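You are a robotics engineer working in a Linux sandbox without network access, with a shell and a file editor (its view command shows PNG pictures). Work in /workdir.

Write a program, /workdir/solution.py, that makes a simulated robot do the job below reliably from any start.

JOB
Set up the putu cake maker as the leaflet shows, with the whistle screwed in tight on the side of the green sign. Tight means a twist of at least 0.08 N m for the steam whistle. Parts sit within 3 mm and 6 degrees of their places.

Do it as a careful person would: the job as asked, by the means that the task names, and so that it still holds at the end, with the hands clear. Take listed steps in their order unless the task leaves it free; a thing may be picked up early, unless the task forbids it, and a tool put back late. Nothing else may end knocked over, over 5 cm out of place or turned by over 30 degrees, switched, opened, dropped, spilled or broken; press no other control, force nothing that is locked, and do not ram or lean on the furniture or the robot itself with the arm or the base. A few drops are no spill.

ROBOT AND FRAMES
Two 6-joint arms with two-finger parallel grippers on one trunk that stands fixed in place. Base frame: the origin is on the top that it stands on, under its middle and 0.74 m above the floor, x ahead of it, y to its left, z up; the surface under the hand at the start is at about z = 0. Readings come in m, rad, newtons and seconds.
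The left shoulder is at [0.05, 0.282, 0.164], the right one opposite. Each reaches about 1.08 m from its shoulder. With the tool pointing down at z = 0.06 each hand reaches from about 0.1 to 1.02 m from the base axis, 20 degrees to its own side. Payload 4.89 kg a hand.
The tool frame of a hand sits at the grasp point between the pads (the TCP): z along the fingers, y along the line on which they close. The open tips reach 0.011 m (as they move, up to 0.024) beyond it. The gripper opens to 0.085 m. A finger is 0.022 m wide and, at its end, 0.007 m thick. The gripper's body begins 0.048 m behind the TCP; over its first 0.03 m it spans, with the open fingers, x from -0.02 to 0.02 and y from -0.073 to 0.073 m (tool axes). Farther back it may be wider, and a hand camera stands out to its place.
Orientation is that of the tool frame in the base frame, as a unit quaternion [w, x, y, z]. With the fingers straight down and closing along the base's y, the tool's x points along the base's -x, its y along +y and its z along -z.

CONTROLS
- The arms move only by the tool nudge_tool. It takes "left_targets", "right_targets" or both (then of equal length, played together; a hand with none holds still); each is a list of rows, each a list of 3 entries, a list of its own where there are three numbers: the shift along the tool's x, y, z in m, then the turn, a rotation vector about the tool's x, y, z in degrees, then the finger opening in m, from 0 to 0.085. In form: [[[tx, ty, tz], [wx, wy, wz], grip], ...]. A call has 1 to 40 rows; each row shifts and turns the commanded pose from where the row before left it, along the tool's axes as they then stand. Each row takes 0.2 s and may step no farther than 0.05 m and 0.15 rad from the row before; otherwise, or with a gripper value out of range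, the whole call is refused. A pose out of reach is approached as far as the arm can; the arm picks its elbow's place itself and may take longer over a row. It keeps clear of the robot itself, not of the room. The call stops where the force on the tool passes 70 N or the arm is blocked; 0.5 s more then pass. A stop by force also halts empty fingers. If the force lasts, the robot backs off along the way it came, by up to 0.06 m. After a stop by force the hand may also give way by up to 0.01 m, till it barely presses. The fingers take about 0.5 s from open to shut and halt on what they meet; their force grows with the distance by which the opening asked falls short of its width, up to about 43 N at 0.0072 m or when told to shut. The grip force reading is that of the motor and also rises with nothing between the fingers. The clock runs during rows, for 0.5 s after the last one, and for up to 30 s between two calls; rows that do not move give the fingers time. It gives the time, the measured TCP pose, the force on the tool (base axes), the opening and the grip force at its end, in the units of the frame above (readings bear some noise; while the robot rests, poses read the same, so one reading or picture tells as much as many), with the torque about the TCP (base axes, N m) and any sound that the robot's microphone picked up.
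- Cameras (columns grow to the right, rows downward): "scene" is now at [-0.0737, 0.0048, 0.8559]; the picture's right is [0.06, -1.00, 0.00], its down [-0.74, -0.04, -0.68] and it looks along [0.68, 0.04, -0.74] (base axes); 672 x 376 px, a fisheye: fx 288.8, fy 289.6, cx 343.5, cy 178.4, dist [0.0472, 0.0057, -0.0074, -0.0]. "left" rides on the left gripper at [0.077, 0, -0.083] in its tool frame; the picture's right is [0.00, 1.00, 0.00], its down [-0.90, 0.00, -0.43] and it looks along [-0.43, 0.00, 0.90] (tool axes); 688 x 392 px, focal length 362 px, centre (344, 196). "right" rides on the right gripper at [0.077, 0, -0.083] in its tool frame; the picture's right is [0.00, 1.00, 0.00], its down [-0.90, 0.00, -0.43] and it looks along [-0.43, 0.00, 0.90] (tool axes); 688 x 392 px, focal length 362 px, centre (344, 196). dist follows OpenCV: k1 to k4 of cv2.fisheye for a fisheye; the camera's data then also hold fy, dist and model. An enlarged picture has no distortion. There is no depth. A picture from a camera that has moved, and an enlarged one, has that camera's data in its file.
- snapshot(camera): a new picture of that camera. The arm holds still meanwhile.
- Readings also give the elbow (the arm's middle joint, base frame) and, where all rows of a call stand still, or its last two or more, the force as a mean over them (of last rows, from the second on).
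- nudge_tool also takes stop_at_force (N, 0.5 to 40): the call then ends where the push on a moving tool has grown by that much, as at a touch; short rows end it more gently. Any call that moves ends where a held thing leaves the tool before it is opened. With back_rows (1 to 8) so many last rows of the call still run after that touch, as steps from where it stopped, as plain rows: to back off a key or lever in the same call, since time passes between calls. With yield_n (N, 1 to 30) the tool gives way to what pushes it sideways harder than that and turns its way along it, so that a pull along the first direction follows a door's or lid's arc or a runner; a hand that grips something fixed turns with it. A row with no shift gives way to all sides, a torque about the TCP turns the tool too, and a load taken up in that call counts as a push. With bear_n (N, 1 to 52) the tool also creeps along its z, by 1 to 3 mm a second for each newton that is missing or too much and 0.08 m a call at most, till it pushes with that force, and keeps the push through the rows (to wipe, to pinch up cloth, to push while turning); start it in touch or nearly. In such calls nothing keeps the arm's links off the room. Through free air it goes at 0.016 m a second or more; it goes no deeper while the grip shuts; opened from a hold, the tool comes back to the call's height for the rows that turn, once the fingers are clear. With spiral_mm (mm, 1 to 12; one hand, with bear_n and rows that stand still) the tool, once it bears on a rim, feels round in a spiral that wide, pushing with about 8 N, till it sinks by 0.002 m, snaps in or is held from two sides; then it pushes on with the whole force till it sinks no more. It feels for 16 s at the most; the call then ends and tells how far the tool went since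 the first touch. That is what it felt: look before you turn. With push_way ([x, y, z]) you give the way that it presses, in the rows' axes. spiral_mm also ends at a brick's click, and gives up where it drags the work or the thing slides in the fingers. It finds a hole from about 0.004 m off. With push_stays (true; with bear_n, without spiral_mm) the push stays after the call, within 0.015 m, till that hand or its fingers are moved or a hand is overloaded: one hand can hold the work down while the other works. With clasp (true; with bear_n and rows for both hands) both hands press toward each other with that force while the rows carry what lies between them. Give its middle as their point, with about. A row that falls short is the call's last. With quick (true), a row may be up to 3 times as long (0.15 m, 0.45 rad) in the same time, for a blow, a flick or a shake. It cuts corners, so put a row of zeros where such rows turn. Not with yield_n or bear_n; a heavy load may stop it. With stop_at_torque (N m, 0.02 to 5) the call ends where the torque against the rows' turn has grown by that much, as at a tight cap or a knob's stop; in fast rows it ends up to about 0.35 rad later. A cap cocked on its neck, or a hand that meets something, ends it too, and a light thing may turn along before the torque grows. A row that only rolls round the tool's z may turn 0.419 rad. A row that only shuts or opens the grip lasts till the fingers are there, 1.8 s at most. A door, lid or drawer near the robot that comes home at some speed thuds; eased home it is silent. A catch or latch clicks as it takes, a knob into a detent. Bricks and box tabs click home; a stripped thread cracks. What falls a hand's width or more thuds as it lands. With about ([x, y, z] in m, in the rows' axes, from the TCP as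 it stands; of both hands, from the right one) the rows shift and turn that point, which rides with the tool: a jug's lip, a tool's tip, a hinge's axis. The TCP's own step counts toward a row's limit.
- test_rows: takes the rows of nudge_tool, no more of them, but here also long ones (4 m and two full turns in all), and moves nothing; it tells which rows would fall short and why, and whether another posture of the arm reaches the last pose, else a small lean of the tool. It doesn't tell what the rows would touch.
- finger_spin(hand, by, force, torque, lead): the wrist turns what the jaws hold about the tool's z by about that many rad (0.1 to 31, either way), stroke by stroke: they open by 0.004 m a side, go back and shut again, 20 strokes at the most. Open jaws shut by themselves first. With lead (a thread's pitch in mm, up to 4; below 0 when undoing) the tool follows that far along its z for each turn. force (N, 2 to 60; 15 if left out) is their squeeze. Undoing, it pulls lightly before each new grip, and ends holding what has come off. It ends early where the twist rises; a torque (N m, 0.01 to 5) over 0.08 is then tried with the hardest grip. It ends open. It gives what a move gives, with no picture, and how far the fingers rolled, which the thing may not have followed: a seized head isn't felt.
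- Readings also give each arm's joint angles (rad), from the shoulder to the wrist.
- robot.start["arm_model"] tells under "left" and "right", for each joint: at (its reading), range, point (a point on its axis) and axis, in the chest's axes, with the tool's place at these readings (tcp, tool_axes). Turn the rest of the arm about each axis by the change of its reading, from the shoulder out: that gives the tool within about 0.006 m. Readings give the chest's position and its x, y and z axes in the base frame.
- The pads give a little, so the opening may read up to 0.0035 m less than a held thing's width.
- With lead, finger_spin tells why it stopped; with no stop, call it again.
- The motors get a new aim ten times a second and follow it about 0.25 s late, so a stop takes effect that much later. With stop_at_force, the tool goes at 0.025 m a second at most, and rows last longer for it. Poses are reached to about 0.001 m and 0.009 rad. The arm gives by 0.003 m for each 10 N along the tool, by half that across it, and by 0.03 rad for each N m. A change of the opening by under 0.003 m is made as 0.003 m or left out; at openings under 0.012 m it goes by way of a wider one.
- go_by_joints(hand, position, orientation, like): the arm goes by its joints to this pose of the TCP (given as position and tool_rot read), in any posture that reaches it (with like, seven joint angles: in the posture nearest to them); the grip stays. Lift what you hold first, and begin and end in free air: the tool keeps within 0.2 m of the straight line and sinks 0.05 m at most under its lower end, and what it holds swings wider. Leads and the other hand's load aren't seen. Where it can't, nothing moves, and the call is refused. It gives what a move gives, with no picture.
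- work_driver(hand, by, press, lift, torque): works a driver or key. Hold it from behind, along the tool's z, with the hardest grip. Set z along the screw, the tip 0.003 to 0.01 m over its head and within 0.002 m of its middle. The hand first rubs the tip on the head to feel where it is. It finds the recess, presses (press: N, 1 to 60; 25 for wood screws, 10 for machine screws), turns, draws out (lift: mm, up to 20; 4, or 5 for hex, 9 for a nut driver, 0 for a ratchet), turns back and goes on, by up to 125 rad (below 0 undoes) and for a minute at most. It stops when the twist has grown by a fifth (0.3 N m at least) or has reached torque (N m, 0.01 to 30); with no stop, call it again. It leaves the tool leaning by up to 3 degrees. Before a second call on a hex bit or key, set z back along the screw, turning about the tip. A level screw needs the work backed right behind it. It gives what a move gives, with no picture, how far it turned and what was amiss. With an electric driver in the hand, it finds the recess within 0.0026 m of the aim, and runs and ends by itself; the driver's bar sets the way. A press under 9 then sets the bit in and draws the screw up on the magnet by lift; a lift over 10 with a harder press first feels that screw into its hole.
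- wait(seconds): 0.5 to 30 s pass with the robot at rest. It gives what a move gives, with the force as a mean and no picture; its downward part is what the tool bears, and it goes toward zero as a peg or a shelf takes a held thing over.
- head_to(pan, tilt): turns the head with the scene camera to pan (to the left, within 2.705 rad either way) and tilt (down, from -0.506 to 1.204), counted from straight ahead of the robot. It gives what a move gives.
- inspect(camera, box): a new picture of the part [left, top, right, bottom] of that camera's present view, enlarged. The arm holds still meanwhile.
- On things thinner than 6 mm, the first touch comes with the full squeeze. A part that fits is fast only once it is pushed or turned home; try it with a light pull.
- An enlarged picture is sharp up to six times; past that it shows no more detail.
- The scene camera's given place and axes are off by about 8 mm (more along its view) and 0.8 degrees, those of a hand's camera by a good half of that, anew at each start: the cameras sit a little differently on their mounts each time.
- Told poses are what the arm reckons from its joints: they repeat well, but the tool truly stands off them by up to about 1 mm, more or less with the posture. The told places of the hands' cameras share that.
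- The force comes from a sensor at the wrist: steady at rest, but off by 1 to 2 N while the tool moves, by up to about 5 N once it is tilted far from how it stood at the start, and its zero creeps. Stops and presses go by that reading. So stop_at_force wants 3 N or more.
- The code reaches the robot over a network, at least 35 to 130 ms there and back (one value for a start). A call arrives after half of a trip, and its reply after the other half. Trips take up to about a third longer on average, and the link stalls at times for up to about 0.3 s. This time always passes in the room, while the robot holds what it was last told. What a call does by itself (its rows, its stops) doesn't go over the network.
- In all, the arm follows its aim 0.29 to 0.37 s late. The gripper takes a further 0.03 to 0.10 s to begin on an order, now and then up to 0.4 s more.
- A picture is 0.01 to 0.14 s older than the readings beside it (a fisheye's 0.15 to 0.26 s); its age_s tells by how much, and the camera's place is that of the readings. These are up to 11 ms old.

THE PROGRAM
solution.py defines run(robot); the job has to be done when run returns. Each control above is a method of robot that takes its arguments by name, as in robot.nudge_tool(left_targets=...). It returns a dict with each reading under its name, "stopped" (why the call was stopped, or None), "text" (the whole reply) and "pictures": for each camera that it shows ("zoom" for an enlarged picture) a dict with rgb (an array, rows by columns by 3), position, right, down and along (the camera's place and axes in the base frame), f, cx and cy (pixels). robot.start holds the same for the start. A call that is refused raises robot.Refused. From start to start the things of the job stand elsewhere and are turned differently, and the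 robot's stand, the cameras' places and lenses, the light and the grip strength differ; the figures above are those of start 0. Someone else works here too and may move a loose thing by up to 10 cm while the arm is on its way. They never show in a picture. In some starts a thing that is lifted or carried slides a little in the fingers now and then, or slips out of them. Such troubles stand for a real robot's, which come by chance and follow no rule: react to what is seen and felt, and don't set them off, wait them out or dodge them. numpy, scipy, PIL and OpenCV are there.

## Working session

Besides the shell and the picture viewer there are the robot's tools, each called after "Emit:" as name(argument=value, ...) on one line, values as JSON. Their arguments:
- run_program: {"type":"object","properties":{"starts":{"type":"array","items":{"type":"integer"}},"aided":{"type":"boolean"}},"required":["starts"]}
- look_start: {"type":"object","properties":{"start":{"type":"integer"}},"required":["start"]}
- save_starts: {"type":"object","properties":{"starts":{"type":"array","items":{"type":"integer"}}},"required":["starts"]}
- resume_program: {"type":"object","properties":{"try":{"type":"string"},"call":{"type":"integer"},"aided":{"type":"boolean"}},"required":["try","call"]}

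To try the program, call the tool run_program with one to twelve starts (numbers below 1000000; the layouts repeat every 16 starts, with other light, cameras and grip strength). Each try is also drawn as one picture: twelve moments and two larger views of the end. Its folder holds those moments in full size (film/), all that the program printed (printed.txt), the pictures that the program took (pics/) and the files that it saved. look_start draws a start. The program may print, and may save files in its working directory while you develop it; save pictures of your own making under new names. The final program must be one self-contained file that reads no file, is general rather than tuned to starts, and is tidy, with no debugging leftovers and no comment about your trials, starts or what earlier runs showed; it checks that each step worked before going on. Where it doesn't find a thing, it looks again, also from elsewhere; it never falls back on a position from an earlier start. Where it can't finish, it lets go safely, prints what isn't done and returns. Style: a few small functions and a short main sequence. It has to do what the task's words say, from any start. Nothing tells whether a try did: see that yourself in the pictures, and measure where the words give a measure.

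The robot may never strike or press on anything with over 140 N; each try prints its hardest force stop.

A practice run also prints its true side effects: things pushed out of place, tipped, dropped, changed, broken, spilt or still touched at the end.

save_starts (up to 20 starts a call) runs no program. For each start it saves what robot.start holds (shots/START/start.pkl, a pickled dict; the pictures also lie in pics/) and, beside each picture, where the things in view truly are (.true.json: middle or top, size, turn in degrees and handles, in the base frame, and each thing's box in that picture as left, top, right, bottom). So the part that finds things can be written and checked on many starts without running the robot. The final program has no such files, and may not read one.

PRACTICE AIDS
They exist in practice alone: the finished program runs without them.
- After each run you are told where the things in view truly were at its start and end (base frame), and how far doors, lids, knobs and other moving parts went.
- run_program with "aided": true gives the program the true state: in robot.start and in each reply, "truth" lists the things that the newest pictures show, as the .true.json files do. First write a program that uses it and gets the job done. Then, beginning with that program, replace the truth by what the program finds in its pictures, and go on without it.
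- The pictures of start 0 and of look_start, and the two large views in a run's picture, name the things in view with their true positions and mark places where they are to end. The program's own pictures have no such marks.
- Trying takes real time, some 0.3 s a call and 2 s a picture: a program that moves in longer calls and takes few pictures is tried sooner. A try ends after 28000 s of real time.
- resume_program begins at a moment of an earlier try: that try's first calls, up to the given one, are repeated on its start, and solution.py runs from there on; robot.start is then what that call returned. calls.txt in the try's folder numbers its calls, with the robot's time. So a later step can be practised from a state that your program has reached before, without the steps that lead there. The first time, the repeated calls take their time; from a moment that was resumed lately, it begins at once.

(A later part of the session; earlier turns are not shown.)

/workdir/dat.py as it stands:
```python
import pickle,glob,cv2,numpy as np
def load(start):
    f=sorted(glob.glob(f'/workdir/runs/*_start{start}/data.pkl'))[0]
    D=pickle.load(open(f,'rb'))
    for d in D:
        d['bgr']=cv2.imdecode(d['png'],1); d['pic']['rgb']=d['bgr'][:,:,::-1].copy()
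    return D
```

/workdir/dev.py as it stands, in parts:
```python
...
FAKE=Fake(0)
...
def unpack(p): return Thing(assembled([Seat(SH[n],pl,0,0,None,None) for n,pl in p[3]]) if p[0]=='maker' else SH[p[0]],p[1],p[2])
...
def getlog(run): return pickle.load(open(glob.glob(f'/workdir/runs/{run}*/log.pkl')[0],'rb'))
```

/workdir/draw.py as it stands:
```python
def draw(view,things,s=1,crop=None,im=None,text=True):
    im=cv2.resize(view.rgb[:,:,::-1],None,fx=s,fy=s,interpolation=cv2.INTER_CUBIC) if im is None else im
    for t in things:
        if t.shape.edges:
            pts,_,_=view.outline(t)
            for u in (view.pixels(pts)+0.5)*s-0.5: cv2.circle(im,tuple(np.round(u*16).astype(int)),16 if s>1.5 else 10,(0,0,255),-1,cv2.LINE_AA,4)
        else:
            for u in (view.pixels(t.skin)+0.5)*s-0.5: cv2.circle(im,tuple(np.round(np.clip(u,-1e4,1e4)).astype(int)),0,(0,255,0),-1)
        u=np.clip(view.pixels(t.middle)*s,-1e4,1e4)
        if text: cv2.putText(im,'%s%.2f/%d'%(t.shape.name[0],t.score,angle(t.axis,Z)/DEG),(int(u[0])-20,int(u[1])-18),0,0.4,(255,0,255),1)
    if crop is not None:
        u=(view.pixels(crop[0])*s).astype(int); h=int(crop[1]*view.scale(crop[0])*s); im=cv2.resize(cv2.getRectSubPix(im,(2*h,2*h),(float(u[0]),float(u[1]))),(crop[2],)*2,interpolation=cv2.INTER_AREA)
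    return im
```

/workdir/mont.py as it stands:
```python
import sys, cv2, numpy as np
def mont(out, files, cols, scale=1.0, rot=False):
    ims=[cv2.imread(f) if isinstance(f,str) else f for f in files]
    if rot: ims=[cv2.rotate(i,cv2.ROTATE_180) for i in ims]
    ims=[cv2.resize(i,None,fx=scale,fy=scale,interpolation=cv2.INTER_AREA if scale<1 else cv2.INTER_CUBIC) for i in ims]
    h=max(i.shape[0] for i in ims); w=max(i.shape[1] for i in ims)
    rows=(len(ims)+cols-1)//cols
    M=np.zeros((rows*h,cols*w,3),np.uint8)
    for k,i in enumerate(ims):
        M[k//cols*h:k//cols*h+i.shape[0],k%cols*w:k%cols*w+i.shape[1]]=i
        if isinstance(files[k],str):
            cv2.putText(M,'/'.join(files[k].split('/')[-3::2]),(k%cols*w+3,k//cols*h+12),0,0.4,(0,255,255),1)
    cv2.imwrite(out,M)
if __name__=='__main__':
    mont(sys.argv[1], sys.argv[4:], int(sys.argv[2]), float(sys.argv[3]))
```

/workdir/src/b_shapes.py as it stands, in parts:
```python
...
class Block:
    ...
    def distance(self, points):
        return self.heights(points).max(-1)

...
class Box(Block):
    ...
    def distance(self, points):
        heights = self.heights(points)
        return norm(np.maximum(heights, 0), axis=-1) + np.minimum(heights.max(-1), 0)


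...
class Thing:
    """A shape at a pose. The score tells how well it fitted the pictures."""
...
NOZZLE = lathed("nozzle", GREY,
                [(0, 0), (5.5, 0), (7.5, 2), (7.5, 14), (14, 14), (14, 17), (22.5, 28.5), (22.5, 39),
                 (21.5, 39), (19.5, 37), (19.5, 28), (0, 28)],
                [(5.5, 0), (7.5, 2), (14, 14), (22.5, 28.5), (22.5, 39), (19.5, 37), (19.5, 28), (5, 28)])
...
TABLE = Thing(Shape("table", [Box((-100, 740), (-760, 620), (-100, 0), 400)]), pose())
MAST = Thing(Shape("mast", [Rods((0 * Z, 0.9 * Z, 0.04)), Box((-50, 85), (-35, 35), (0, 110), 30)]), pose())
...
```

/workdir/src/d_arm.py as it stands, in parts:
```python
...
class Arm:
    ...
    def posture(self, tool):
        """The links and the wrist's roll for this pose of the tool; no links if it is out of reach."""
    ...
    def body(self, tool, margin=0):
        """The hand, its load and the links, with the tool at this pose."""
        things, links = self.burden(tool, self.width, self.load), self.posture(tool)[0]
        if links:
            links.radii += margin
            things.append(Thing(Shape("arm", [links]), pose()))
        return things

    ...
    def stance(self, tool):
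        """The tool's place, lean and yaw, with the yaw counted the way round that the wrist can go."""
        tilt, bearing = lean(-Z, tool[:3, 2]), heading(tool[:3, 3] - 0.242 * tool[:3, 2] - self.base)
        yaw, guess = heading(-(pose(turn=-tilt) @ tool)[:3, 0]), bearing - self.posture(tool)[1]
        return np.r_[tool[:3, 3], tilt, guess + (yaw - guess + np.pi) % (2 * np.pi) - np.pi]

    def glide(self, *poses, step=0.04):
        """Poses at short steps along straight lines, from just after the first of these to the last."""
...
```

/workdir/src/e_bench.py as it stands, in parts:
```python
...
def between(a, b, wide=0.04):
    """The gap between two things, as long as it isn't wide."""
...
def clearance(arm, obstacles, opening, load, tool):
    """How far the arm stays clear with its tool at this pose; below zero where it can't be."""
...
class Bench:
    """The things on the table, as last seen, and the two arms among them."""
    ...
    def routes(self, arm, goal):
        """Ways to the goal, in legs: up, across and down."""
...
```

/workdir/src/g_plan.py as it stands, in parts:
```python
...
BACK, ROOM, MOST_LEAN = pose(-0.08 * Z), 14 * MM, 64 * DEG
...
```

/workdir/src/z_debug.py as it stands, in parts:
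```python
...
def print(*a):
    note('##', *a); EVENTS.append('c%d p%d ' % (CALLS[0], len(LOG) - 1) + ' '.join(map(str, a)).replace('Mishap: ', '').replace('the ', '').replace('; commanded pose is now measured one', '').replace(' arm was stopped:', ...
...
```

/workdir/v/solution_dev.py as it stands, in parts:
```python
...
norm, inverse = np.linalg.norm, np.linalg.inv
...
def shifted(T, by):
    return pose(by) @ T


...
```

Emit:
run_program(starts=[215,1039,1077,1052,1020,1059,1045,1054,1011,1024], aided=true)

```text
start 215: the program ran to its end; ended at 705 s after 368 calls; force stops 0; side effects: none; picture: runs/041_start215/film.png
truly, at the start (base frame, m): putu boiler middle [0.228, -0.073, 0.05], turned -73.0 degrees; boiler lid middle [0.489, -0.172, 0.03], turned 7.0 degrees; steam nozzle middle [0.185, 0.272, 0.032], turned -108.0 degrees; brass strainer middle [0.24, 0.159, 0.023], turned -133.0 degrees; putu bamboo mould middle [0.17, -0.309, 0.042], turned -107.0 degrees; steam nozzle middle [0.468, 0.153, 0.032], turned -149.0 degrees; brass strainer middle [0.338, 0.257, 0.023], turned 104.0 degrees; putu bamboo mould middle [0.345, -0.461, 0.042], turned -61.0 degrees; steam nozzle middle [0.423, -0.048, 0.032], turned 118.0 degrees; brass strainer middle [0.402, 0.064, 0.023], turned -177.0 degrees; putu bamboo mould middle [0.458, -0.374, 0.042], turned 142.0 degrees; steam nozzle middle [0.474, 0.074, 0.032], turned 91.0 degrees; brass strainer middle [0.469, 0.273, 0.023], turned -158.0 degrees; putu bamboo mould middle [0.39, -0.388, 0.042], turned -162.0 degrees; steam whistle middle [0.284, -0.411, 0.049], turned -91.0 degrees; putu cake maker leaflet middle [0.631, 0.149, 0.133], turned -90.0 degrees
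truly, at the end (base frame, m): putu boiler middle [0.228, -0.073, 0.05], turned -73.0 degrees; boiler lid middle [0.228, -0.073, 0.095], turned -73.0 degrees; steam nozzle middle [0.215, -0.031, 0.096], turned 15.0 degrees; brass strainer middle [0.197, 0.028, 0.115], turned -74.0 degrees; putu bamboo mould middle [0.197, 0.028, 0.136], turned -150.0 degrees; steam nozzle middle [0.24, -0.115, 0.096], turned -176.0 degrees; brass strainer middle [0.24, -0.115, 0.115], turned 103.0 degrees; putu bamboo mould middle [0.258, -0.174, 0.136], turned -90.0 degrees; steam nozzle middle [0.197, 0.028, 0.096], turned 120.0 degrees; brass strainer middle [0.215, -0.032, 0.115], turned 96.0 degrees; putu bamboo mould middle [0.24, -0.115, 0.136], turned 144.0 degrees; steam nozzle middle [0.258, -0.174, 0.096], turned -56.0 degrees; brass strainer middle [0.258, -0.174, 0.115], turned -156.0 degrees; putu bamboo mould middle [0.215, -0.031, 0.136], turned 169.0 degrees; steam whistle middle [0.189, -0.085, 0.111], turned -71.0 degrees
c135 p36 fingers missed nozzle.; c366 p79 The putu cake maker is set up.
real 1463 s, cpu 130 s, sim 705 s, calls 368, pictures 80

start 1039: the program ran to its end; ended at 757 s after 385 calls; force stops 0; side effects: none; picture: runs/041_start1039/film.png
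truly, at the start (base frame, m): putu boiler middle [0.198, -0.19, 0.05], turned 140.0 degrees; boiler lid middle [0.532, -0.191, 0.028], turned -171.0 degrees; steam nozzle middle [0.23, 0.274, 0.032], turned -144.0 degrees; brass strainer middle [0.155, 0.239, 0.019], turned 64.0 degrees; putu bamboo mould middle [0.191, -0.39, 0.042], turned 118.0 degrees; steam nozzle middle [0.341, 0.277, 0.032], turned -163.0 degrees; brass strainer middle [0.494, 0.01, 0.023], turned -148.0 degrees; putu bamboo mould middle [0.411, -0.33, 0.042], turned 156.0 degrees; steam nozzle middle [0.385, 0.172, 0.027], turned 180.0 degrees; brass strainer middle [0.47, 0.163, 0.023], turned -49.0 degrees; putu bamboo mould middle [0.351, -0.448, 0.042], turned -21.0 degrees; steam nozzle middle [0.488, 0.288, 0.032], turned 32.0 degrees; brass strainer middle [0.485, 0.093, 0.023], turned 173.0 degrees; putu bamboo mould middle [0.492, -0.374, 0.042], turned -51.0 degrees; steam whistle middle [0.295, -0.39, 0.049], turned -90.0 degrees; putu cake maker leaflet middle [0.635, 0.16, 0.133], turned -90.0 degrees
truly, at the end (base frame, m): putu boiler middle [0.198, -0.19, 0.05], turned 140.0 degrees; boiler lid middle [0.199, -0.19, 0.095], turned 140.0 degrees; steam nozzle middle [0.28, -0.258, 0.096], turned 85.0 degrees; brass strainer middle [0.118, -0.121, 0.115], turned -142.0 degrees; putu bamboo mould middle [0.232, -0.218, 0.136], turned 93.0 degrees; steam nozzle middle [0.232, -0.218, 0.096], turned 156.0 degrees; brass strainer middle [0.28, -0.259, 0.115], turned -142.0 degrees; putu bamboo mould middle [0.279, -0.259, 0.136], turned -146.0 degrees; steam nozzle middle [0.119, -0.121, 0.096], turned -76.0 degrees; brass strainer middle [0.166, -0.161, 0.115], turned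 159.0 degrees; putu bamboo mould middle [0.165, -0.161, 0.136], turned -16.0 degrees; steam nozzle middle [0.166, -0.162, 0.096], turned -39.0 degrees; brass strainer middle [0.232, -0.219, 0.115], turned 128.0 degrees; putu bamboo mould middle [0.118, -0.121, 0.136], turned -40.0 degrees; steam whistle middle [0.225, -0.159, 0.111], turned -81.0 degrees
c282 p58 right row 5 (right hand): held thing left tool.; c383 p81 The putu cake maker is set up.
real 1579 s, cpu 149 s, sim 757 s, calls 385, pictures 82

start 1077: the program ran to its end; ended at 699 s after 360 calls; force stops 0; side effects: none; picture: runs/041_start1077/film.png
truly, at the start (base frame, m): putu boiler middle [0.241, -0.15, 0.05], turned -104.0 degrees; boiler lid middle [0.43, -0.13, 0.03], turned -90.0 degrees; steam nozzle middle [0.22, 0.075, 0.034], turned -90.0 degrees; brass strainer middle [0.187, 0.172, 0.023], turned 151.0 degrees; steam nozzle middle [0.441, 0.234, 0.032], turned 88.0 degrees; brass strainer middle [0.296, 0.16, 0.023], turned -90.0 degrees; putu bamboo mould middle [0.282, -0.39, 0.042], turned 147.0 degrees; steam nozzle middle [0.415, 0.05, 0.033], turned 97.0 degrees; brass strainer middle [0.346, 0.227, 0.023], turned 98.0 degrees; putu bamboo mould middle [0.327, -0.484, 0.042], turned 83.0 degrees; steam nozzle middle [0.494, 0.054, 0.032], turned 54.0 degrees; brass strainer middle [0.364, 0.143, 0.023], turned -112.0 degrees; putu bamboo mould middle [0.466, -0.383, 0.042], turned 75.0 degrees; steam whistle middle [0.295, -0.44, 0.049], turned -90.0 degrees; putu cake maker leaflet middle [0.635, 0.11, 0.133], turned -90.0 degrees; blue work board middle [0.335, -0.13, 0.014], turned -90.0 degrees
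truly, at the end (base frame, m): putu boiler middle [0.26, -0.135, 0.05], turned -104.0 degrees; boiler lid middle [0.26, -0.135, 0.095], turned -103.0 degrees; steam nozzle middle [0.285, -0.032, 0.096], turned -74.0 degrees; brass strainer middle [0.249, -0.178, 0.115], turned 48.0 degrees; putu bamboo mould middle [0.271, -0.093, 0.136], turned -177.0 degrees; steam nozzle middle [0.236, -0.238, 0.096], turned 14.0 degrees; brass strainer middle [0.271, -0.092, 0.115], turned -87.0 degrees; putu bamboo mould middle [0.285, -0.032, 0.136], turned 148.0 degrees; steam nozzle middle [0.271, -0.092, 0.096], turned 144.0 degrees; brass strainer middle [0.235, -0.239, 0.115], turned 59.0 degrees; putu bamboo mould middle [0.235, -0.238, 0.136], turned 129.0 degrees; steam nozzle middle [0.25, -0.178, 0.096], turned 115.0 degrees; brass strainer middle [0.284, -0.032, 0.115], turned -111.0 degrees; putu bamboo mould middle [0.249, -0.178, 0.136], turned 76.0 degrees; steam whistle middle [0.221, -0.126, 0.111], turned -40.0 degrees
c358 p75 The putu cake maker is set up.
real 1447 s, cpu 133 s, sim 699 s, calls 360, pictures 76

start 1052: the program ran to its end; ended at 703 s after 357 calls; force stops 0; side effects: none; picture: runs/041_start1052/film.png
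truly, at the start (base frame, m): putu boiler middle [0.167, -0.044, 0.05], turned 82.0 degrees; boiler lid middle [0.43, -0.03, 0.03], turned -90.0 degrees; putu bamboo mould middle [0.273, -0.254, 0.042], turned 9.0 degrees; steam nozzle middle [0.296, 0.175, 0.034], turned -90.0 degrees; brass strainer middle [0.402, 0.284, 0.023], turned -37.0 degrees; putu bamboo mould middle [0.372, -0.408, 0.042], turned 177.0 degrees; steam nozzle middle [0.488, 0.242, 0.032], turned 164.0 degrees; brass strainer middle [0.391, 0.211, 0.023], turned 108.0 degrees; putu bamboo mould middle [0.391, -0.271, 0.042], turned -81.0 degrees; steam nozzle middle [0.498, 0.335, 0.032], turned 14.0 degrees; brass strainer middle [0.339, 0.344, 0.023], turned -72.0 degrees; putu bamboo mould middle [0.477, -0.305, 0.042], turned -170.0 degrees; steam whistle middle [0.295, -0.34, 0.049], turned -90.0 degrees; putu cake maker leaflet middle [0.635, 0.21, 0.133], turned -90.0 degrees; blue work board middle [0.335, -0.03, 0.014], turned -90.0 degrees
truly, at the end (base frame, m): putu boiler middle [0.202, -0.045, 0.05], turned 82.0 degrees; boiler lid middle [0.202, -0.046, 0.095], turned 82.0 degrees; steam nozzle middle [0.195, -0.09, 0.096], turned 158.0 degrees; brass strainer middle [0.186, -0.151, 0.115], turned 8.0 degrees; putu bamboo mould middle [0.186, -0.151, 0.136], turned 1.0 degrees; steam nozzle middle [0.186, -0.15, 0.096], turned -99.0 degrees; brass strainer middle [0.208, -0.002, 0.115], turned -27.0 degrees; putu bamboo mould middle [0.217, 0.059, 0.136], turned -147.0 degrees; steam nozzle middle [0.208, -0.002, 0.096], turned -128.0 degrees; brass strainer middle [0.195, -0.09, 0.115], turned 24.0 degrees; putu bamboo mould middle [0.195, -0.09, 0.136], turned -43.0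 degrees; steam nozzle middle [0.217, 0.059, 0.096], turned 64.0 degrees; brass strainer middle [0.217, 0.059, 0.115], turned -93.0 degrees; putu bamboo mould middle [0.207, -0.002, 0.136], turned -162.0 degrees; steam whistle middle [0.242, -0.052, 0.111], turned -94.0 degrees
c355 p74 The putu cake maker is set up.
real 1453 s, cpu 134 s, sim 703 s, calls 357, pictures 75

start 1020: the program ran to its end; ended at 881 s after 445 calls; force stops 0; side effects: none; picture: runs/041_start1020/film.png
truly, at the start (base frame, m): putu boiler middle [0.167, -0.044, 0.05], turned 82.0 degrees; boiler lid middle [0.43, -0.03, 0.03], turned -90.0 degrees; brass strainer middle [0.212, 0.222, 0.023], turned 135.0 degrees; putu bamboo mould middle [0.273, -0.254, 0.042], turned 9.0 degrees; steam nozzle middle [0.296, 0.175, 0.034], turned -90.0 degrees; brass strainer middle [0.402, 0.284, 0.023], turned -37.0 degrees; putu bamboo mould middle [0.372, -0.408, 0.042], turned 177.0 degrees; steam nozzle middle [0.488, 0.242, 0.032], turned 164.0 degrees; brass strainer middle [0.391, 0.211, 0.023], turned 108.0 degrees; putu bamboo mould middle [0.391, -0.271, 0.042], turned -81.0 degrees; steam nozzle middle [0.498, 0.335, 0.032], turned 14.0 degrees; brass strainer middle [0.339, 0.344, 0.023], turned -72.0 degrees; putu bamboo mould middle [0.477, -0.305, 0.042], turned -170.0 degrees; steam whistle middle [0.295, -0.34, 0.049], turned -90.0 degrees; blue work board middle [0.335, -0.03, 0.014], turned -90.0 degrees; putu cake maker leaflet middle [0.635, 0.21, 0.133], turned -90.0 degrees
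truly, at the end (base frame, m): putu boiler middle [0.202, -0.044, 0.05], turned 82.0 degrees; boiler lid middle [0.201, -0.043, 0.095], turned 82.0 degrees; steam nozzle middle [0.196, -0.087, 0.096], turned 143.0 degrees; brass strainer middle [0.187, -0.148, 0.115], turned 19.0 degrees; putu bamboo mould middle [0.188, -0.148, 0.136], turned -14.0 degrees; steam nozzle middle [0.187, -0.148, 0.096], turned -98.0 degrees; brass strainer middle [0.208, 0.001, 0.115], turned -41.0 degrees; putu bamboo mould middle [0.217, 0.062, 0.136], turned -153.0 degrees; steam nozzle middle [0.207, 0.001, 0.096], turned 94.0 degrees; brass strainer middle [0.196, -0.087, 0.115], turned 23.0 degrees; putu bamboo mould middle [0.196, -0.087, 0.136], turned -43.0 degrees; steam nozzle middle [0.217, 0.061, 0.096], turned 64.0 degrees; brass strainer middle [0.217, 0.062, 0.115], turned -79.0 degrees; putu bamboo mould middle [0.208, 0.0, 0.136], turned -144.0 degrees; steam whistle middle [0.241, -0.049, 0.111], turned -95.0 degrees
c76 p27 right row 5 (right hand): held thing left tool.; c268 p61 left row 5 (left hand): held thing left tool.; c378 p80 mould doesn't sit.; c443 p93 The putu cake maker is set up.
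real 1839 s, cpu 161 s, sim 880 s, calls 445, pictures 94

start 1059: the program ran to its end; ended at 696 s after 351 calls; force stops 0; side effects: none; picture: runs/041_start1059/film.png
truly, at the start (base frame, m): putu boiler middle [0.274, -0.146, 0.05], turned -92.0 degrees; boiler lid middle [0.435, -0.195, 0.03], turned -100.0 degrees; steam nozzle middle [0.177, 0.12, 0.032], turned 82.0 degrees; brass strainer middle [0.193, 0.225, 0.023], turned 148.0 degrees; steam nozzle middle [0.456, 0.013, 0.032], turned -72.0 degrees; brass strainer middle [0.303, 0.144, 0.023], turned -92.0 degrees; steam nozzle middle [0.38, 0.102, 0.027], turned 110.0 degrees; brass strainer middle [0.438, 0.227, 0.023], turned -10.0 degrees; putu bamboo mould middle [0.342, -0.406, 0.042], turned 102.0 degrees; steam nozzle middle [0.365, 0.168, 0.032], turned -173.0 degrees; brass strainer middle [0.353, 0.234, 0.023], turned 121.0 degrees; putu bamboo mould middle [0.457, -0.423, 0.042], turned 28.0 degrees; putu cake maker leaflet middle [0.635, 0.11, 0.133], turned -90.0 degrees
truly, at the end (base frame, m): putu boiler middle [0.274, -0.145, 0.05], turned -92.0 degrees; boiler lid middle [0.273, -0.146, 0.095], turned -92.0 degrees; steam nozzle middle [0.276, -0.04, 0.096], turned 81.0 degrees; brass strainer middle [0.274, -0.102, 0.115], turned -95.0 degrees; putu bamboo mould middle [0.272, -0.189, 0.136], turned -105.0 degrees; steam nozzle middle [0.275, -0.102, 0.096], turned -13.0 degrees; brass strainer middle [0.276, -0.04, 0.115], turned -94.0 degrees; putu bamboo mould middle [0.27, -0.252, 0.136], turned -98.0 degrees; steam nozzle middle [0.27, -0.252, 0.096], turned -50.0 degrees; brass strainer middle [0.27, -0.252, 0.115], turned 3.0 degrees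; putu bamboo mould middle [0.276, -0.039, 0.136], turned 100.0 degrees; steam nozzle middle [0.272, -0.189, 0.096], turned 141.0 degrees; brass strainer middle [0.272, -0.188, 0.115], turned 119.0 degrees; putu bamboo mould middle [0.275, -0.102, 0.136], turned 72.0 degrees; steam whistle middle [0.233, -0.145, 0.111], turned -92.0 degrees
c349 p77 The putu cake maker is set up.
real 1575 s, cpu 142 s, sim 696 s, calls 351, pictures 78

start 1045: the program ran to its end; ended at 743 s after 389 calls; force stops 0; side effects: none; picture: runs/041_start1045/film.png
truly, at the start (base frame, m): putu boiler middle [0.241, -0.15, 0.05], turned -104.0 degrees; boiler lid middle [0.43, -0.13, 0.03], turned -90.0 degrees; steam nozzle middle [0.22, 0.075, 0.034], turned -90.0 degrees; brass strainer middle [0.187, 0.172, 0.023], turned 151.0 degrees; putu bamboo mould middle [0.207, -0.383, 0.042], turned 137.0 degrees; steam nozzle middle [0.441, 0.234, 0.032], turned 88.0 degrees; brass strainer middle [0.296, 0.16, 0.023], turned -90.0 degrees; putu bamboo mould middle [0.282, -0.39, 0.042], turned 147.0 degrees; steam nozzle middle [0.415, 0.05, 0.033], turned 97.0 degrees; brass strainer middle [0.346, 0.227, 0.023], turned 98.0 degrees; putu bamboo mould middle [0.327, -0.484, 0.042], turned 83.0 degrees; steam nozzle middle [0.494, 0.054, 0.032], turned 54.0 degrees; brass strainer middle [0.364, 0.143, 0.023], turned -112.0 degrees; putu bamboo mould middle [0.466, -0.383, 0.042], turned 75.0 degrees; steam whistle middle [0.295, -0.44, 0.049], turned -90.0 degrees; putu cake maker leaflet middle [0.635, 0.11, 0.133], turned -90.0 degrees
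truly, at the end (base frame, m): putu boiler middle [0.258, -0.138, 0.05], turned -103.0 degrees; boiler lid middle [0.258, -0.138, 0.095], turned -103.0 degrees; steam nozzle middle [0.281, -0.035, 0.096], turned -57.0 degrees; brass strainer middle [0.248, -0.18, 0.115], turned 47.0 degrees; putu bamboo mould middle [0.268, -0.094, 0.136], turned -176.0 degrees; steam nozzle middle [0.233, -0.241, 0.096], turned 150.0 degrees; brass strainer middle [0.281, -0.035, 0.115], turned -88.0 degrees; putu bamboo mould middle [0.28, -0.035, 0.136], turned 149.0 degrees; steam nozzle middle [0.267, -0.094, 0.096], turned 145.0 degrees; brass strainer middle [0.233, -0.24, 0.115], turned 58.0 degrees; putu bamboo mould middle [0.234, -0.241, 0.136], turned 130.0 degrees; steam nozzle middle [0.247, -0.181, 0.096], turned -3.0 degrees; brass strainer middle [0.268, -0.095, 0.115], turned -110.0 degrees; putu bamboo mould middle [0.248, -0.18, 0.136], turned 77.0 degrees; steam whistle middle [0.219, -0.129, 0.111], turned -26.0 degrees
c78 p26 fingers missed lid.; c387 p80 The putu cake maker is set up.
real 1480 s, cpu 134 s, sim 743 s, calls 389, pictures 81

start 1054: the program ran to its end; ended at 856 s after 434 calls; force stops 0; side effects: none; picture: runs/041_start1054/film.png
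truly, at the start (base frame, m): putu boiler middle [0.129, -0.192, 0.047], turned -5.0 degrees; boiler lid middle [0.428, -0.037, 0.03], turned -91.0 degrees; steam nozzle middle [0.26, 0.327, 0.032], turned 89.0 degrees; putu bamboo mould middle [0.205, -0.308, 0.042], turned -136.0 degrees; steam nozzle middle [0.296, 0.169, 0.034], turned -91.0 degrees; brass strainer middle [0.377, 0.31, 0.023], turned -31.0 degrees; putu bamboo mould middle [0.305, -0.444, 0.042], turned -138.0 degrees; steam nozzle middle [0.385, 0.129, 0.029], turned -167.0 degrees; brass strainer middle [0.303, 0.242, 0.023], turned -23.0 degrees; putu bamboo mould middle [0.341, -0.321, 0.042], turned -127.0 degrees; steam nozzle middle [0.492, 0.179, 0.027], turned 50.0 degrees; brass strainer middle [0.482, 0.256, 0.023], turned 97.0 degrees; putu bamboo mould middle [0.428, -0.29, 0.042], turned -163.0 degrees; steam whistle middle [0.29, -0.346, 0.049], turned -91.0 degrees; blue work board middle [0.333, -0.036, 0.014], turned -91.0 degrees; putu cake maker leaflet middle [0.625, 0.215, 0.133], turned -90.0 degrees
truly, at the end (base frame, m): putu boiler middle [0.201, -0.178, 0.05], turned -6.0 degrees; boiler lid middle [0.201, -0.178, 0.095], turned -6.0 degrees; steam nozzle middle [0.306, -0.187, 0.096], turned 8.0 degrees; brass strainer middle [0.305, -0.187, 0.115], turned 98.0 degrees; putu bamboo mould middle [0.096, -0.166, 0.136], turned -97.0 degrees; steam nozzle middle [0.096, -0.167, 0.096], turned -96.0 degrees; brass strainer middle [0.157, -0.173, 0.115], turned -40.0 degrees; putu bamboo mould middle [0.305, -0.187, 0.136], turned -143.0 degrees; steam nozzle middle [0.157, -0.173, 0.096], turned 160.0 degrees; putu bamboo mould middle [0.158, -0.173, 0.136],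 turned -134.0 degrees; steam nozzle middle [0.244, -0.182, 0.096], turned -109.0 degrees; brass strainer middle [0.243, -0.182, 0.115], turned 95.0 degrees; putu bamboo mould middle [0.243, -0.181, 0.136], turned -169.0 degrees; steam whistle middle [0.197, -0.218, 0.111], turned -62.0 degrees
c161 p50 fingers missed nozzle.; c229 p64 left arm has no clear way.; c231 p64 no camera gets a view.; c233 p64 no camera gets a view.; c235 p64 no camera gets a view.; c237 p64 no camera gets a view.; c239 p64 no camera gets a view.; c241 p64 no camera gets a view.; c432 p99 The putu cake maker is set up.
real 1972 s, cpu 208 s, sim 856 s, calls 434, pictures 100

start 1011: the program ran to its end; ended at 674 s after 351 calls; force stops 0; side effects: none; picture: runs/041_start1011/film.png
truly, at the start (base frame, m): putu boiler middle [0.274, -0.146, 0.05], turned -92.0 degrees; boiler lid middle [0.435, -0.195, 0.03], turned -100.0 degrees; steam nozzle middle [0.177, 0.12, 0.032], turned 82.0 degrees; brass strainer middle [0.193, 0.225, 0.023], turned 148.0 degrees; steam nozzle middle [0.456, 0.013, 0.032], turned -72.0 degrees; brass strainer middle [0.303, 0.144, 0.023], turned -92.0 degrees; steam nozzle middle [0.38, 0.102, 0.027], turned 110.0 degrees; brass strainer middle [0.438, 0.227, 0.023], turned -10.0 degrees; putu bamboo mould middle [0.342, -0.406, 0.042], turned 102.0 degrees; steam nozzle middle [0.365, 0.168, 0.032], turned -173.0 degrees; brass strainer middle [0.353, 0.234, 0.023], turned 121.0 degrees; putu bamboo mould middle [0.457, -0.423, 0.042], turned 28.0 degrees; putu cake maker leaflet middle [0.635, 0.11, 0.133], turned -90.0 degrees
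truly, at the end (base frame, m): putu boiler middle [0.274, -0.147, 0.05], turned -92.0 degrees; boiler lid middle [0.273, -0.146, 0.095], turned -92.0 degrees; steam nozzle middle [0.274, -0.102, 0.096], turned 138.0 degrees; brass strainer middle [0.274, -0.102, 0.115], turned -95.0 degrees; putu bamboo mould middle [0.273, -0.19, 0.136], turned -104.0 degrees; steam nozzle middle [0.276, -0.04, 0.096], turned -73.0 degrees; brass strainer middle [0.276, -0.04, 0.115], turned -95.0 degrees; putu bamboo mould middle [0.27, -0.252, 0.136], turned -97.0 degrees; steam nozzle middle [0.27, -0.252, 0.096], turned -52.0 degrees; brass strainer middle [0.27, -0.252, 0.115], turned -43.0 degrees; putu bamboo mould middle [0.276, -0.04, 0.136], turned 100.0 degrees; steam nozzle middle [0.272, -0.19, 0.096], turned 141.0 degrees; brass strainer middle [0.273, -0.19, 0.115], turned 121.0 degrees; putu bamboo mould middle [0.275, -0.102, 0.136], turned 72.0 degrees; steam whistle middle [0.233, -0.145, 0.111], turned -91.0 degrees
c349 p73 The putu cake maker is set up.
real 1502 s, cpu 132 s, sim 674 s, calls 351, pictures 74

start 1024: the program ran to its end; ended at 692 s after 387 calls; force stops 0; side effects: none; picture: runs/041_start1024/film.png
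truly, at the start (base frame, m): putu boiler middle [0.212, -0.15, 0.05], turned -81.0 degrees; boiler lid middle [0.533, -0.195, 0.028], turned 169.0 degrees; steam nozzle middle [0.225, 0.22, 0.032], turned 123.0 degrees; brass strainer middle [0.171, 0.08, 0.02], turned 179.0 degrees; steam nozzle middle [0.31, 0.075, 0.034], turned -90.0 degrees; brass strainer middle [0.441, 0.01, 0.023], turned 136.0 degrees; putu bamboo mould middle [0.338, -0.379, 0.042], turned 151.0 degrees; steam nozzle middle [0.381, 0.116, 0.032], turned -113.0 degrees; brass strainer middle [0.448, 0.142, 0.023], turned -84.0 degrees; steam nozzle middle [0.359, 0.232, 0.032], turned -22.0 degrees; brass strainer middle [0.457, 0.247, 0.023], turned -89.0 degrees; putu bamboo mould middle [0.498, -0.402, 0.042], turned -146.0 degrees; steam whistle middle [0.31, -0.44, 0.049], turned -90.0 degrees; blue work board middle [0.349, -0.13, 0.014], turned -90.0 degrees; putu cake maker leaflet middle [0.635, 0.11, 0.133], turned -90.0 degrees
truly, at the end (base frame, m): putu boiler middle [0.235, -0.143, 0.05], turned -81.0 degrees; boiler lid middle [0.235, -0.142, 0.095], turned -81.0 degrees; steam nozzle middle [0.242, -0.185, 0.096], turned 163.0 degrees; brass strainer middle [0.252, -0.246, 0.115], turned -97.0 degrees; putu bamboo mould middle [0.228, -0.098, 0.136], turned 39.0 degrees; steam nozzle middle [0.218, -0.037, 0.096], turned -95.0 degrees; brass strainer middle [0.218, -0.038, 0.115], turned 131.0 degrees; putu bamboo mould middle [0.218, -0.038, 0.136], turned 145.0 degrees; steam nozzle middle [0.228, -0.099, 0.096], turned 180.0 degrees; brass strainer middle [0.228, -0.099, 0.115], turned -71.0 degrees; putu bamboo mould middle [0.242, -0.186, 0.136], turned 48.0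 degrees; steam nozzle middle [0.252, -0.247, 0.096], turned -74.0 degrees; brass strainer middle [0.242, -0.185, 0.115], turned -96.0 degrees; putu bamboo mould middle [0.252, -0.246, 0.136], turned 178.0 degrees; steam whistle middle [0.196, -0.149, 0.111], turned -48.0 degrees
c385 p85 The putu cake maker is set up.
real 1507 s, cpu 134 s, sim 692 s, calls 387, pictures 86
```

```bash
cd /workdir; grep -h calibrated runs/041_*/log.txt | awk '{print $5,$6,$7,$8,$9}' | tr '\n' ';'; echo; awk '/^c2(0[0-9]|[1-5][0-9]) /' runs/041_start1054/log.txt | cut -c1-220; echo; awk '/^c3(6[5-9]|7[0-9]|8[0-9]|9[0-9]) /' runs/041_start1020/log.txt | cut -c1-220; sed -n 225,250p runs/041_start1054/calls.txt | cut -c1-200
```

```text
left [1. 1.05 1.16] ;right [1. 1.07 1.19] ;left [1. 0.97 0.99] ;right [1. 0.93 0.9 ];left [1. 0.98 1.04] ;right [1. 1.07 1.16] ;left [1. 0.98 1.01] ;right [1. 1.02 1.06] ;left [1. 1. 1.02] ;right [1. 1.03 1.06] ;left [1. 1.06 1.14] ;right [1. 1.04 1.09] ;left [1. 1.04 1.13] ;right [1. 0.98 1.03] ;left [1. 1.01 1.05] ;right [1. 0.99 0.98] ;left [1. 0.96 0.97] ;right [1. 1.01 1.04] ;left [1. 0.95 0.93] ;right [1. 1.17 1.26] ;
c200 t428 p59 put nozzle  [-44.   0. -14.] [-0.1  0.2  0.2]
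c201 t428 p60 sight maker [ 201.  -177.9   76. ] tilt 0 yaw -5.8 score 0.53 moved [-0.   0.   0.2] 0.2 deg err [ 0.   0.1 -0.5] (true tilt 0)
c201 t428 p60 recheck True nozzle [ 157.5 -173.4   95.3] tilt 0 yaw -35.8 score 0.61 moved [ 0.2 -0.1 -0.1] 0.5 deg err [ 0.5 -0.4 -0.7] (true tilt 0)
c201 t428 p60 sits True [ 0.1 -0.  -0.2] 0.2 deg
c201 t428 p60 ======== fill nozzle
c206 t440 p61 recheck True nozzle [492.9 179.4  27.2] tilt 61 yaw -0.0 score 0.65 moved [ 0.9  1.6 -0. ] 0.1 deg err [0.9 0.4 0.2] (true tilt 62)
c209 t444 p61 reached left lean 16 grasp [-7.7  0.  41.5] slant 45 w 0.045
c211 t448 p61 took nozzle grip 44.5 -> 44.5
c214 t455 p62 sight maker [ 200.6 -178.    76.3] tilt 0 yaw -5.9 score 0.49 moved [-0.5 -0.2  0.3] 0.1 deg err [-0.4 -0.  -0.2] (true tilt 0)
c214 t455 p62 load nozzle [ 244.4 -180.9  144.1] tilt 2 yaw -140.9 score 0.56 slid [ 0.6 -0.6 -0. ] 1.5 deg err [-0.6  0.1  1.1] (true tilt 1)
c218 t463 p62    feel went [  0.7   0.6 -17.6] short of goal [0.6 0.7 5.2] [-0.5, 0.6, 0.9]
c220 t466 p62 put nozzle  [ 44.   0. -14.] [0.5 0.7 0.2]
c221 t466 p63 sight maker [ 201.  -177.9   76. ] tilt 0 yaw -5.8 score 0.47 moved [ 0.4  0.1 -0.3] 0.1 deg err [-0.1  0.1 -0.5] (true tilt 0)
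c221 t466 p63 recheck True nozzle [ 245.5 -181.4   96. ] tilt 0 yaw -140.8 score 0.50 moved [ 0.7  0.5 -0.2] 0.2 deg err [ 0.5  0.6 -0. ] (true tilt 0)
c221 t466 p63 sits True [0.7 1.  0.3] 0.0 deg
c221 t466 p63 ======== fill nozzle
c224 t478 p64 recheck True nozzle [206.7 253.2  27.2] tilt 61 yaw 45.0 score 0.69 moved [-0.8 -1.   0. ] 0.2 deg err [0.7 1.2 0.2] (true tilt 61)
c227 t482 p64 reached left lean 46 grasp [-3.4 -0.9 46.7] slant 15 w 0.045
c229 t485 p64 took nozzle grip 44.9 -> 44.9
c229 t485 p64 put raised the left arm has no clear way
c229 t485 p64 fill raised the left arm has no clear way
c229 t485 p64 ## Mishap: the left arm has no clear way.
c231 t487 p64 ======== fill nozzle
c231 t487 p64 fill raised no camera gets a view
c231 t487 p64 ## Mishap: no camera gets a view.
c233 t491 p64 ======== fill nozzle
c233 t491 p64 fill raised no camera gets a view
c233 t491 p64 ## Mishap: no camera gets a view.
c235 t496 p64 ======== fill nozzle
c235 t496 p64 fill raised no camera gets a view
c235 t496 p64 ## Mishap: no camera gets a view.
c237 t500 p64 ======== fill nozzle
c237 t500 p64 fill raised no camera gets a view
c237 t500 p64 ## Mishap: no camera gets a view.
c239 t504 p64 ======== fill nozzle
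c239 t504 p64 fill raised no camera gets a view
c239 t504 p64 ## Mishap: no camera gets a view.
c241 t508 p64 ======== fill nozzle
c241 t508 p64 fill raised no camera gets a view
c241 t508 p64 ## Mishap: no camera gets a view.
c244 t512 p64   test_rows: left hand would fall short: row 2, 3, 4, 5 (row 2: the arm would meet the robot's body; short by 0.022 m and 0.087 rad; another posture of the arm reaches the last pose)
c245 t512 p64   test_rows: left hand would fall short: row 2, 3 (row 2: the arm would meet the robot's body; short by 0.021 m and 0.087 rad; another posture of the arm reaches the last pose)
c254 t528 p67 recheck True strainer [158.3 289.5  15.4] tilt 40 yaw 180.0 score 0.54 moved [ 1.1 -0.3  1.6] 1.3 deg err [-0.7  1.5 -4.6] (true tilt 40)
c255 t528 p68 identify [195. 303.  13.] -> strainer [168.7 287.6  24.5] tilt 4 yaw 0.0 score 0.05 err [ 9.7 -0.4  4.5] (true tilt 40)
c255 t528 p68 scanned [196. 243.   0.] mmmmnssss
c255 t528 p68 ======== fill nozzle
c258 t537 p69 sight maker [ 201.1 -177.1   75.6] tilt 0 yaw -6.1 score 0.62 moved [ 0.1  0.9 -0.4] 0.4 deg err [ 0.1  0.9 -0.9] (true tilt 0)
c258 t537 p69 identify [ 316. -189.   76.] -> nozzle [ 313.4 -196.    95.2] tilt 1 yaw 0.0 score 0.01 err [ 68.4 -14.   -0.8] (true tilt 0)
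c258 t537 p69 recheck False nozzle [ 306.5 -188.7   95.9] tilt 0 yaw -5.8 score 0.01 moved [0. 0. 0.] 0.0 deg err [61.5 -6.7 -0.1] (true tilt 0)
c258 t537 p69 sits False [-0.1 -0.4  0.9] 0.3 deg

c366 t721 p78 took mould grip 36.8 -> 36.8
c369 t726 p79 sight maker [204.  -44.3  89. ] tilt 0 yaw 82.3 score 0.51 moved [ 0.7 -0.2 -0.4] 0.4 deg err [ 2.  -0.3 -0.5] (true tilt 0)
c369 t726 p79 load mould [212.2  -2.9 184. ] tilt 3 yaw -7.6 score 0.40 slid [-4.2 -1.1  6.8] 2.6 deg err [ 5.2 -0.9 -7. ] (true tilt 1)
c373 t735 p79    feel went [ -0.7   0.6 -11.4] short of goal [-0.4  0.3 17.2] [-0.5, -0.2, 1.8]
c374 t737 p79    feel went [ 0.6  0.2 -1.2] short of goal [ 0.6  0.1 16. ] [0.1, 0.2, -0.5]
c375 t755 p79    wiggle went [  0.7   1.1 -18.6] short of goal right joints allow a turn about the tool's z of: [1.92, -4.014] the right tool went since the first touch: [0.0013, 0.0011, -0.0009] [-1.1, 0.1, 8.5]
c377 t759 p79 put mould  [44.  0. 16.] [ 1.   1.9 -7.6]
c378 t759 p80 sight maker [203.1 -43.6  89.4] tilt 0 yaw 82.3 score 0.48 moved [-0.9  0.7  0.3] 0.3 deg err [ 2.1 -0.6 -0.1] (true tilt 0)
c378 t759 p80 recheck True mould [211.8   0.4 133.4] tilt 4 yaw -7.7 score 0.51 moved [ 3.  -1.4  4.8] 4.2 deg err [ 3.8 -1.6 -2.6] (true tilt 0)
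c378 t759 p80 sits False [ 2.7  0.6 -3.1] 4.4 deg
c378 t759 p80 fill raised the mould doesn't sit
c378 t759 p80 ## Mishap: the mould doesn't sit.
c386 t769 p82 scanned [204.   1.   0.] mm
c386 t769 p82 ======== fill mould
c391 t778 p83 sight maker [202.5 -43.2  88.5] tilt 0 yaw 82.0 score 0.50 moved [-0.6  0.4 -0.8] 0.3 deg err [ 1.5 -0.2 -1. ] (true tilt 0)
c391 t778 p83 recheck True mould [210.9   1.  131.5] tilt 1 yaw -7.9 score 0.55 moved [-2.9  0.5 -1.9] 3.7 deg err [ 2.9 -1.  -4.5] (true tilt 0)
c391 t778 p83 sits False [ 2.1  0.7 -4. ] 1.6 deg
c394 t783 p84 recheck True mould [208.3   1.2 134.3] tilt 1 yaw -8.0 score 0.52 moved [-3.2  1.3  2.8] 2.5 deg err [ 0.3 -0.8 -1.7] (true tilt 0)
c397 t787 p84 reached left lean 1 grasp [-0.   0.  49.9] slant 0 w 0.038
c399 t791 p84 took mould grip 37.3 -> 37.3
225 478.4 s test_rows
226 479.5 s nudge_tool
227 482.2 s nudge_tool
228 483.5 s nudge_tool
229 484.6 s nudge_tool
230 485.8 s nudge_tool
231 486.8 s nudge_tool
232 490.2 s nudge_tool
233 491.3 s nudge_tool
234 494.4 s nudge_tool
235 495.5 s nudge_tool
236 498.6 s nudge_tool
237 499.7 s nudge_tool
238 502.9 s nudge_tool
239 504.0 s nudge_tool
240 507.1 s nudge_tool
241 508.2 s nudge_tool
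242 511.2 s nudge_tool
243 512.3 s nudge_tool
244 513.2 s test_rows
245 513.4 s test_rows
246 513.6 s test_rows
247 519.3 s nudge_tool
248 519.4 s snapshot
249 519.5 s test_rows
250 522.4 s nudge_tool
```

View /workdir/runs/041_start1054/film.png

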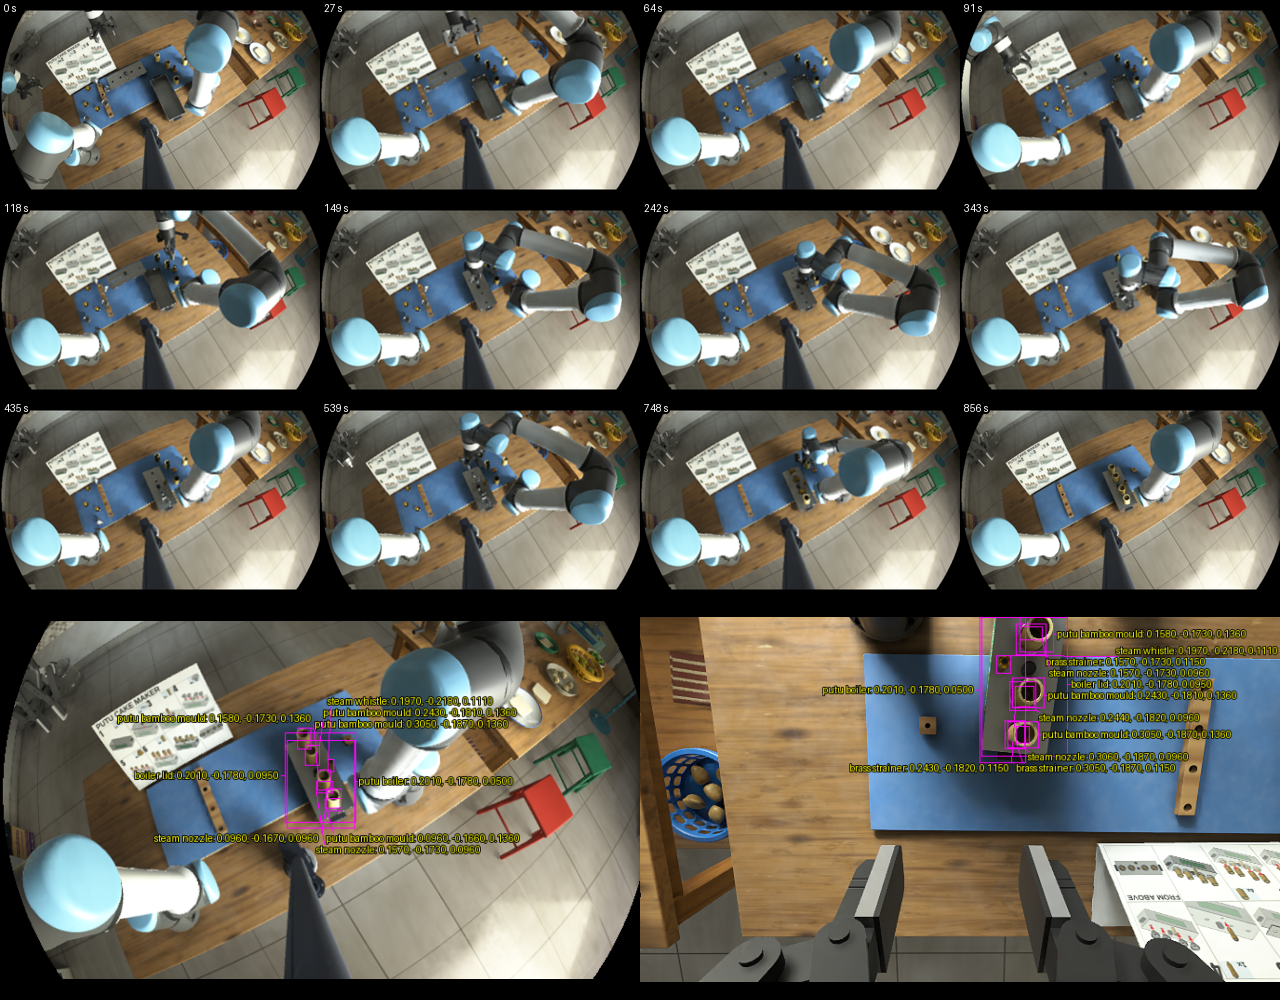

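```bash
cd /workdir && cat > stuck.py <<'EOF'
from dev import *
L=getlog('041_start1054'); e=L[64]
b=Bench(FAKE); b.things=[unpack(p) for p in e['things']]
arm=b.arms[0]; oth=b.arms[1]; oth.tool,oth.width=e['other']
part=unpack(e['fits'][-1]); b.things=[t for t in b.things if norm(t.middle-part.middle)>0.01]
arm.tool=e['tool']@inverse(BACK); arm.width=0.045; arm.opening=0
arm.load=Thing(NOZZLE,inverse(arm.tool)@part.pose); arm.tool=shifted(arm.tool,0.05*Z)
print(arm.tool.round(3), arm.base, arm.stance(arm.tool).round(2), arm.stance(arm.home).round(2))
obst=b.things+oth.body(oth.tool)
def why(tool):
    links,roll=arm.posture(tool)
    w=tool[:3,3]-0.242*tool[:3,2]
    if links is None: return 'reach out=%.3f'%norm((w-arm.base)[:2])
    if abs(roll)>2.95: return 'roll'
    burden=arm.burden(tool,0.045,arm.load)
    g=min(((t.distance(links.centres)-links.radii).min()-0.006,t.shape.name) for t in obst+[MAST,TABLE]+burden[1:])
    h=min((between(a,c),c.shape.name) for a in burden for c in obst+[MAST,TABLE])
    return 'links %.3f %s; hand %.3f %s roll %.2f out %.3f'%(*g,*h,roll,norm((w-arm.base)[:2]))
for r in b.routes(arm,arm.home):
    path=[T for leg in r for T in arm.glide(*leg)]
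    g=[clearance(arm,obst,0.045,arm.load,T) for T in path]
    k=int(np.argmin(g)); print(len(path),k,round(g[k],3),path[k][:3,3].round(3),why(path[k]))
print(why(arm.tool))
EOF
python stuck.py
```

```text
[[-0.259 -0.848 -0.463  0.22 ]
 [-0.66   0.505 -0.556  0.272]
 [ 0.706  0.162 -0.69   0.094]
 [ 0.     0.     0.     1.   ]] [0.06   0.4201 0.1637] [ 0.22  0.27  0.09 -0.62  0.52  0.    1.1 ] [ 0.36  0.29  0.58  0.    0.26 -0.    0.  ]
17 1 -0.105 [0.22  0.272 0.142] links -0.005 nozzle; hand 0.040 arm roll -0.52 out 0.272
18 1 -0.118 [0.22  0.272 0.153] links -0.006 nozzle; hand 0.040 arm roll -0.52 out 0.272
19 1 -0.107 [0.22  0.272 0.163] links -0.005 nozzle; hand 0.040 arm roll -0.52 out 0.272
20 1 -0.095 [0.22  0.272 0.17 ] links -0.005 nozzle; hand 0.040 arm roll -0.52 out 0.272
22 1 -0.104 [0.22  0.272 0.165] links -0.005 nozzle; hand 0.040 arm roll -0.52 out 0.272
21 1 -0.105 [0.22  0.272 0.142] links -0.005 nozzle; hand 0.040 arm roll -0.52 out 0.272
22 1 -0.118 [0.22  0.272 0.153] links -0.006 nozzle; hand 0.040 arm roll -0.52 out 0.272
23 1 -0.107 [0.22  0.272 0.163] links -0.005 nozzle; hand 0.040 arm roll -0.52 out 0.272
24 1 -0.095 [0.22  0.272 0.17 ] links -0.005 nozzle; hand 0.040 arm roll -0.52 out 0.272
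26 1 -0.104 [0.22  0.272 0.165] links -0.005 nozzle; hand 0.040 arm roll -0.52 out 0.272
21 1 -0.105 [0.22  0.272 0.142] links -0.005 nozzle; hand 0.040 arm roll -0.52 out 0.272
22 1 -0.118 [0.22  0.272 0.153] links -0.006 nozzle; hand 0.040 arm roll -0.52 out 0.272
23 1 -0.107 [0.22  0.272 0.163] links -0.005 nozzle; hand 0.040 arm roll -0.52 out 0.272
24 1 -0.095 [0.22  0.272 0.17 ] links -0.005 nozzle; hand 0.040 arm roll -0.52 out 0.272
26 1 -0.104 [0.22  0.272 0.165] links -0.005 nozzle; hand 0.040 arm roll -0.52 out 0.272
links 0.008 table; hand 0.040 arm roll -0.52 out 0.272
```

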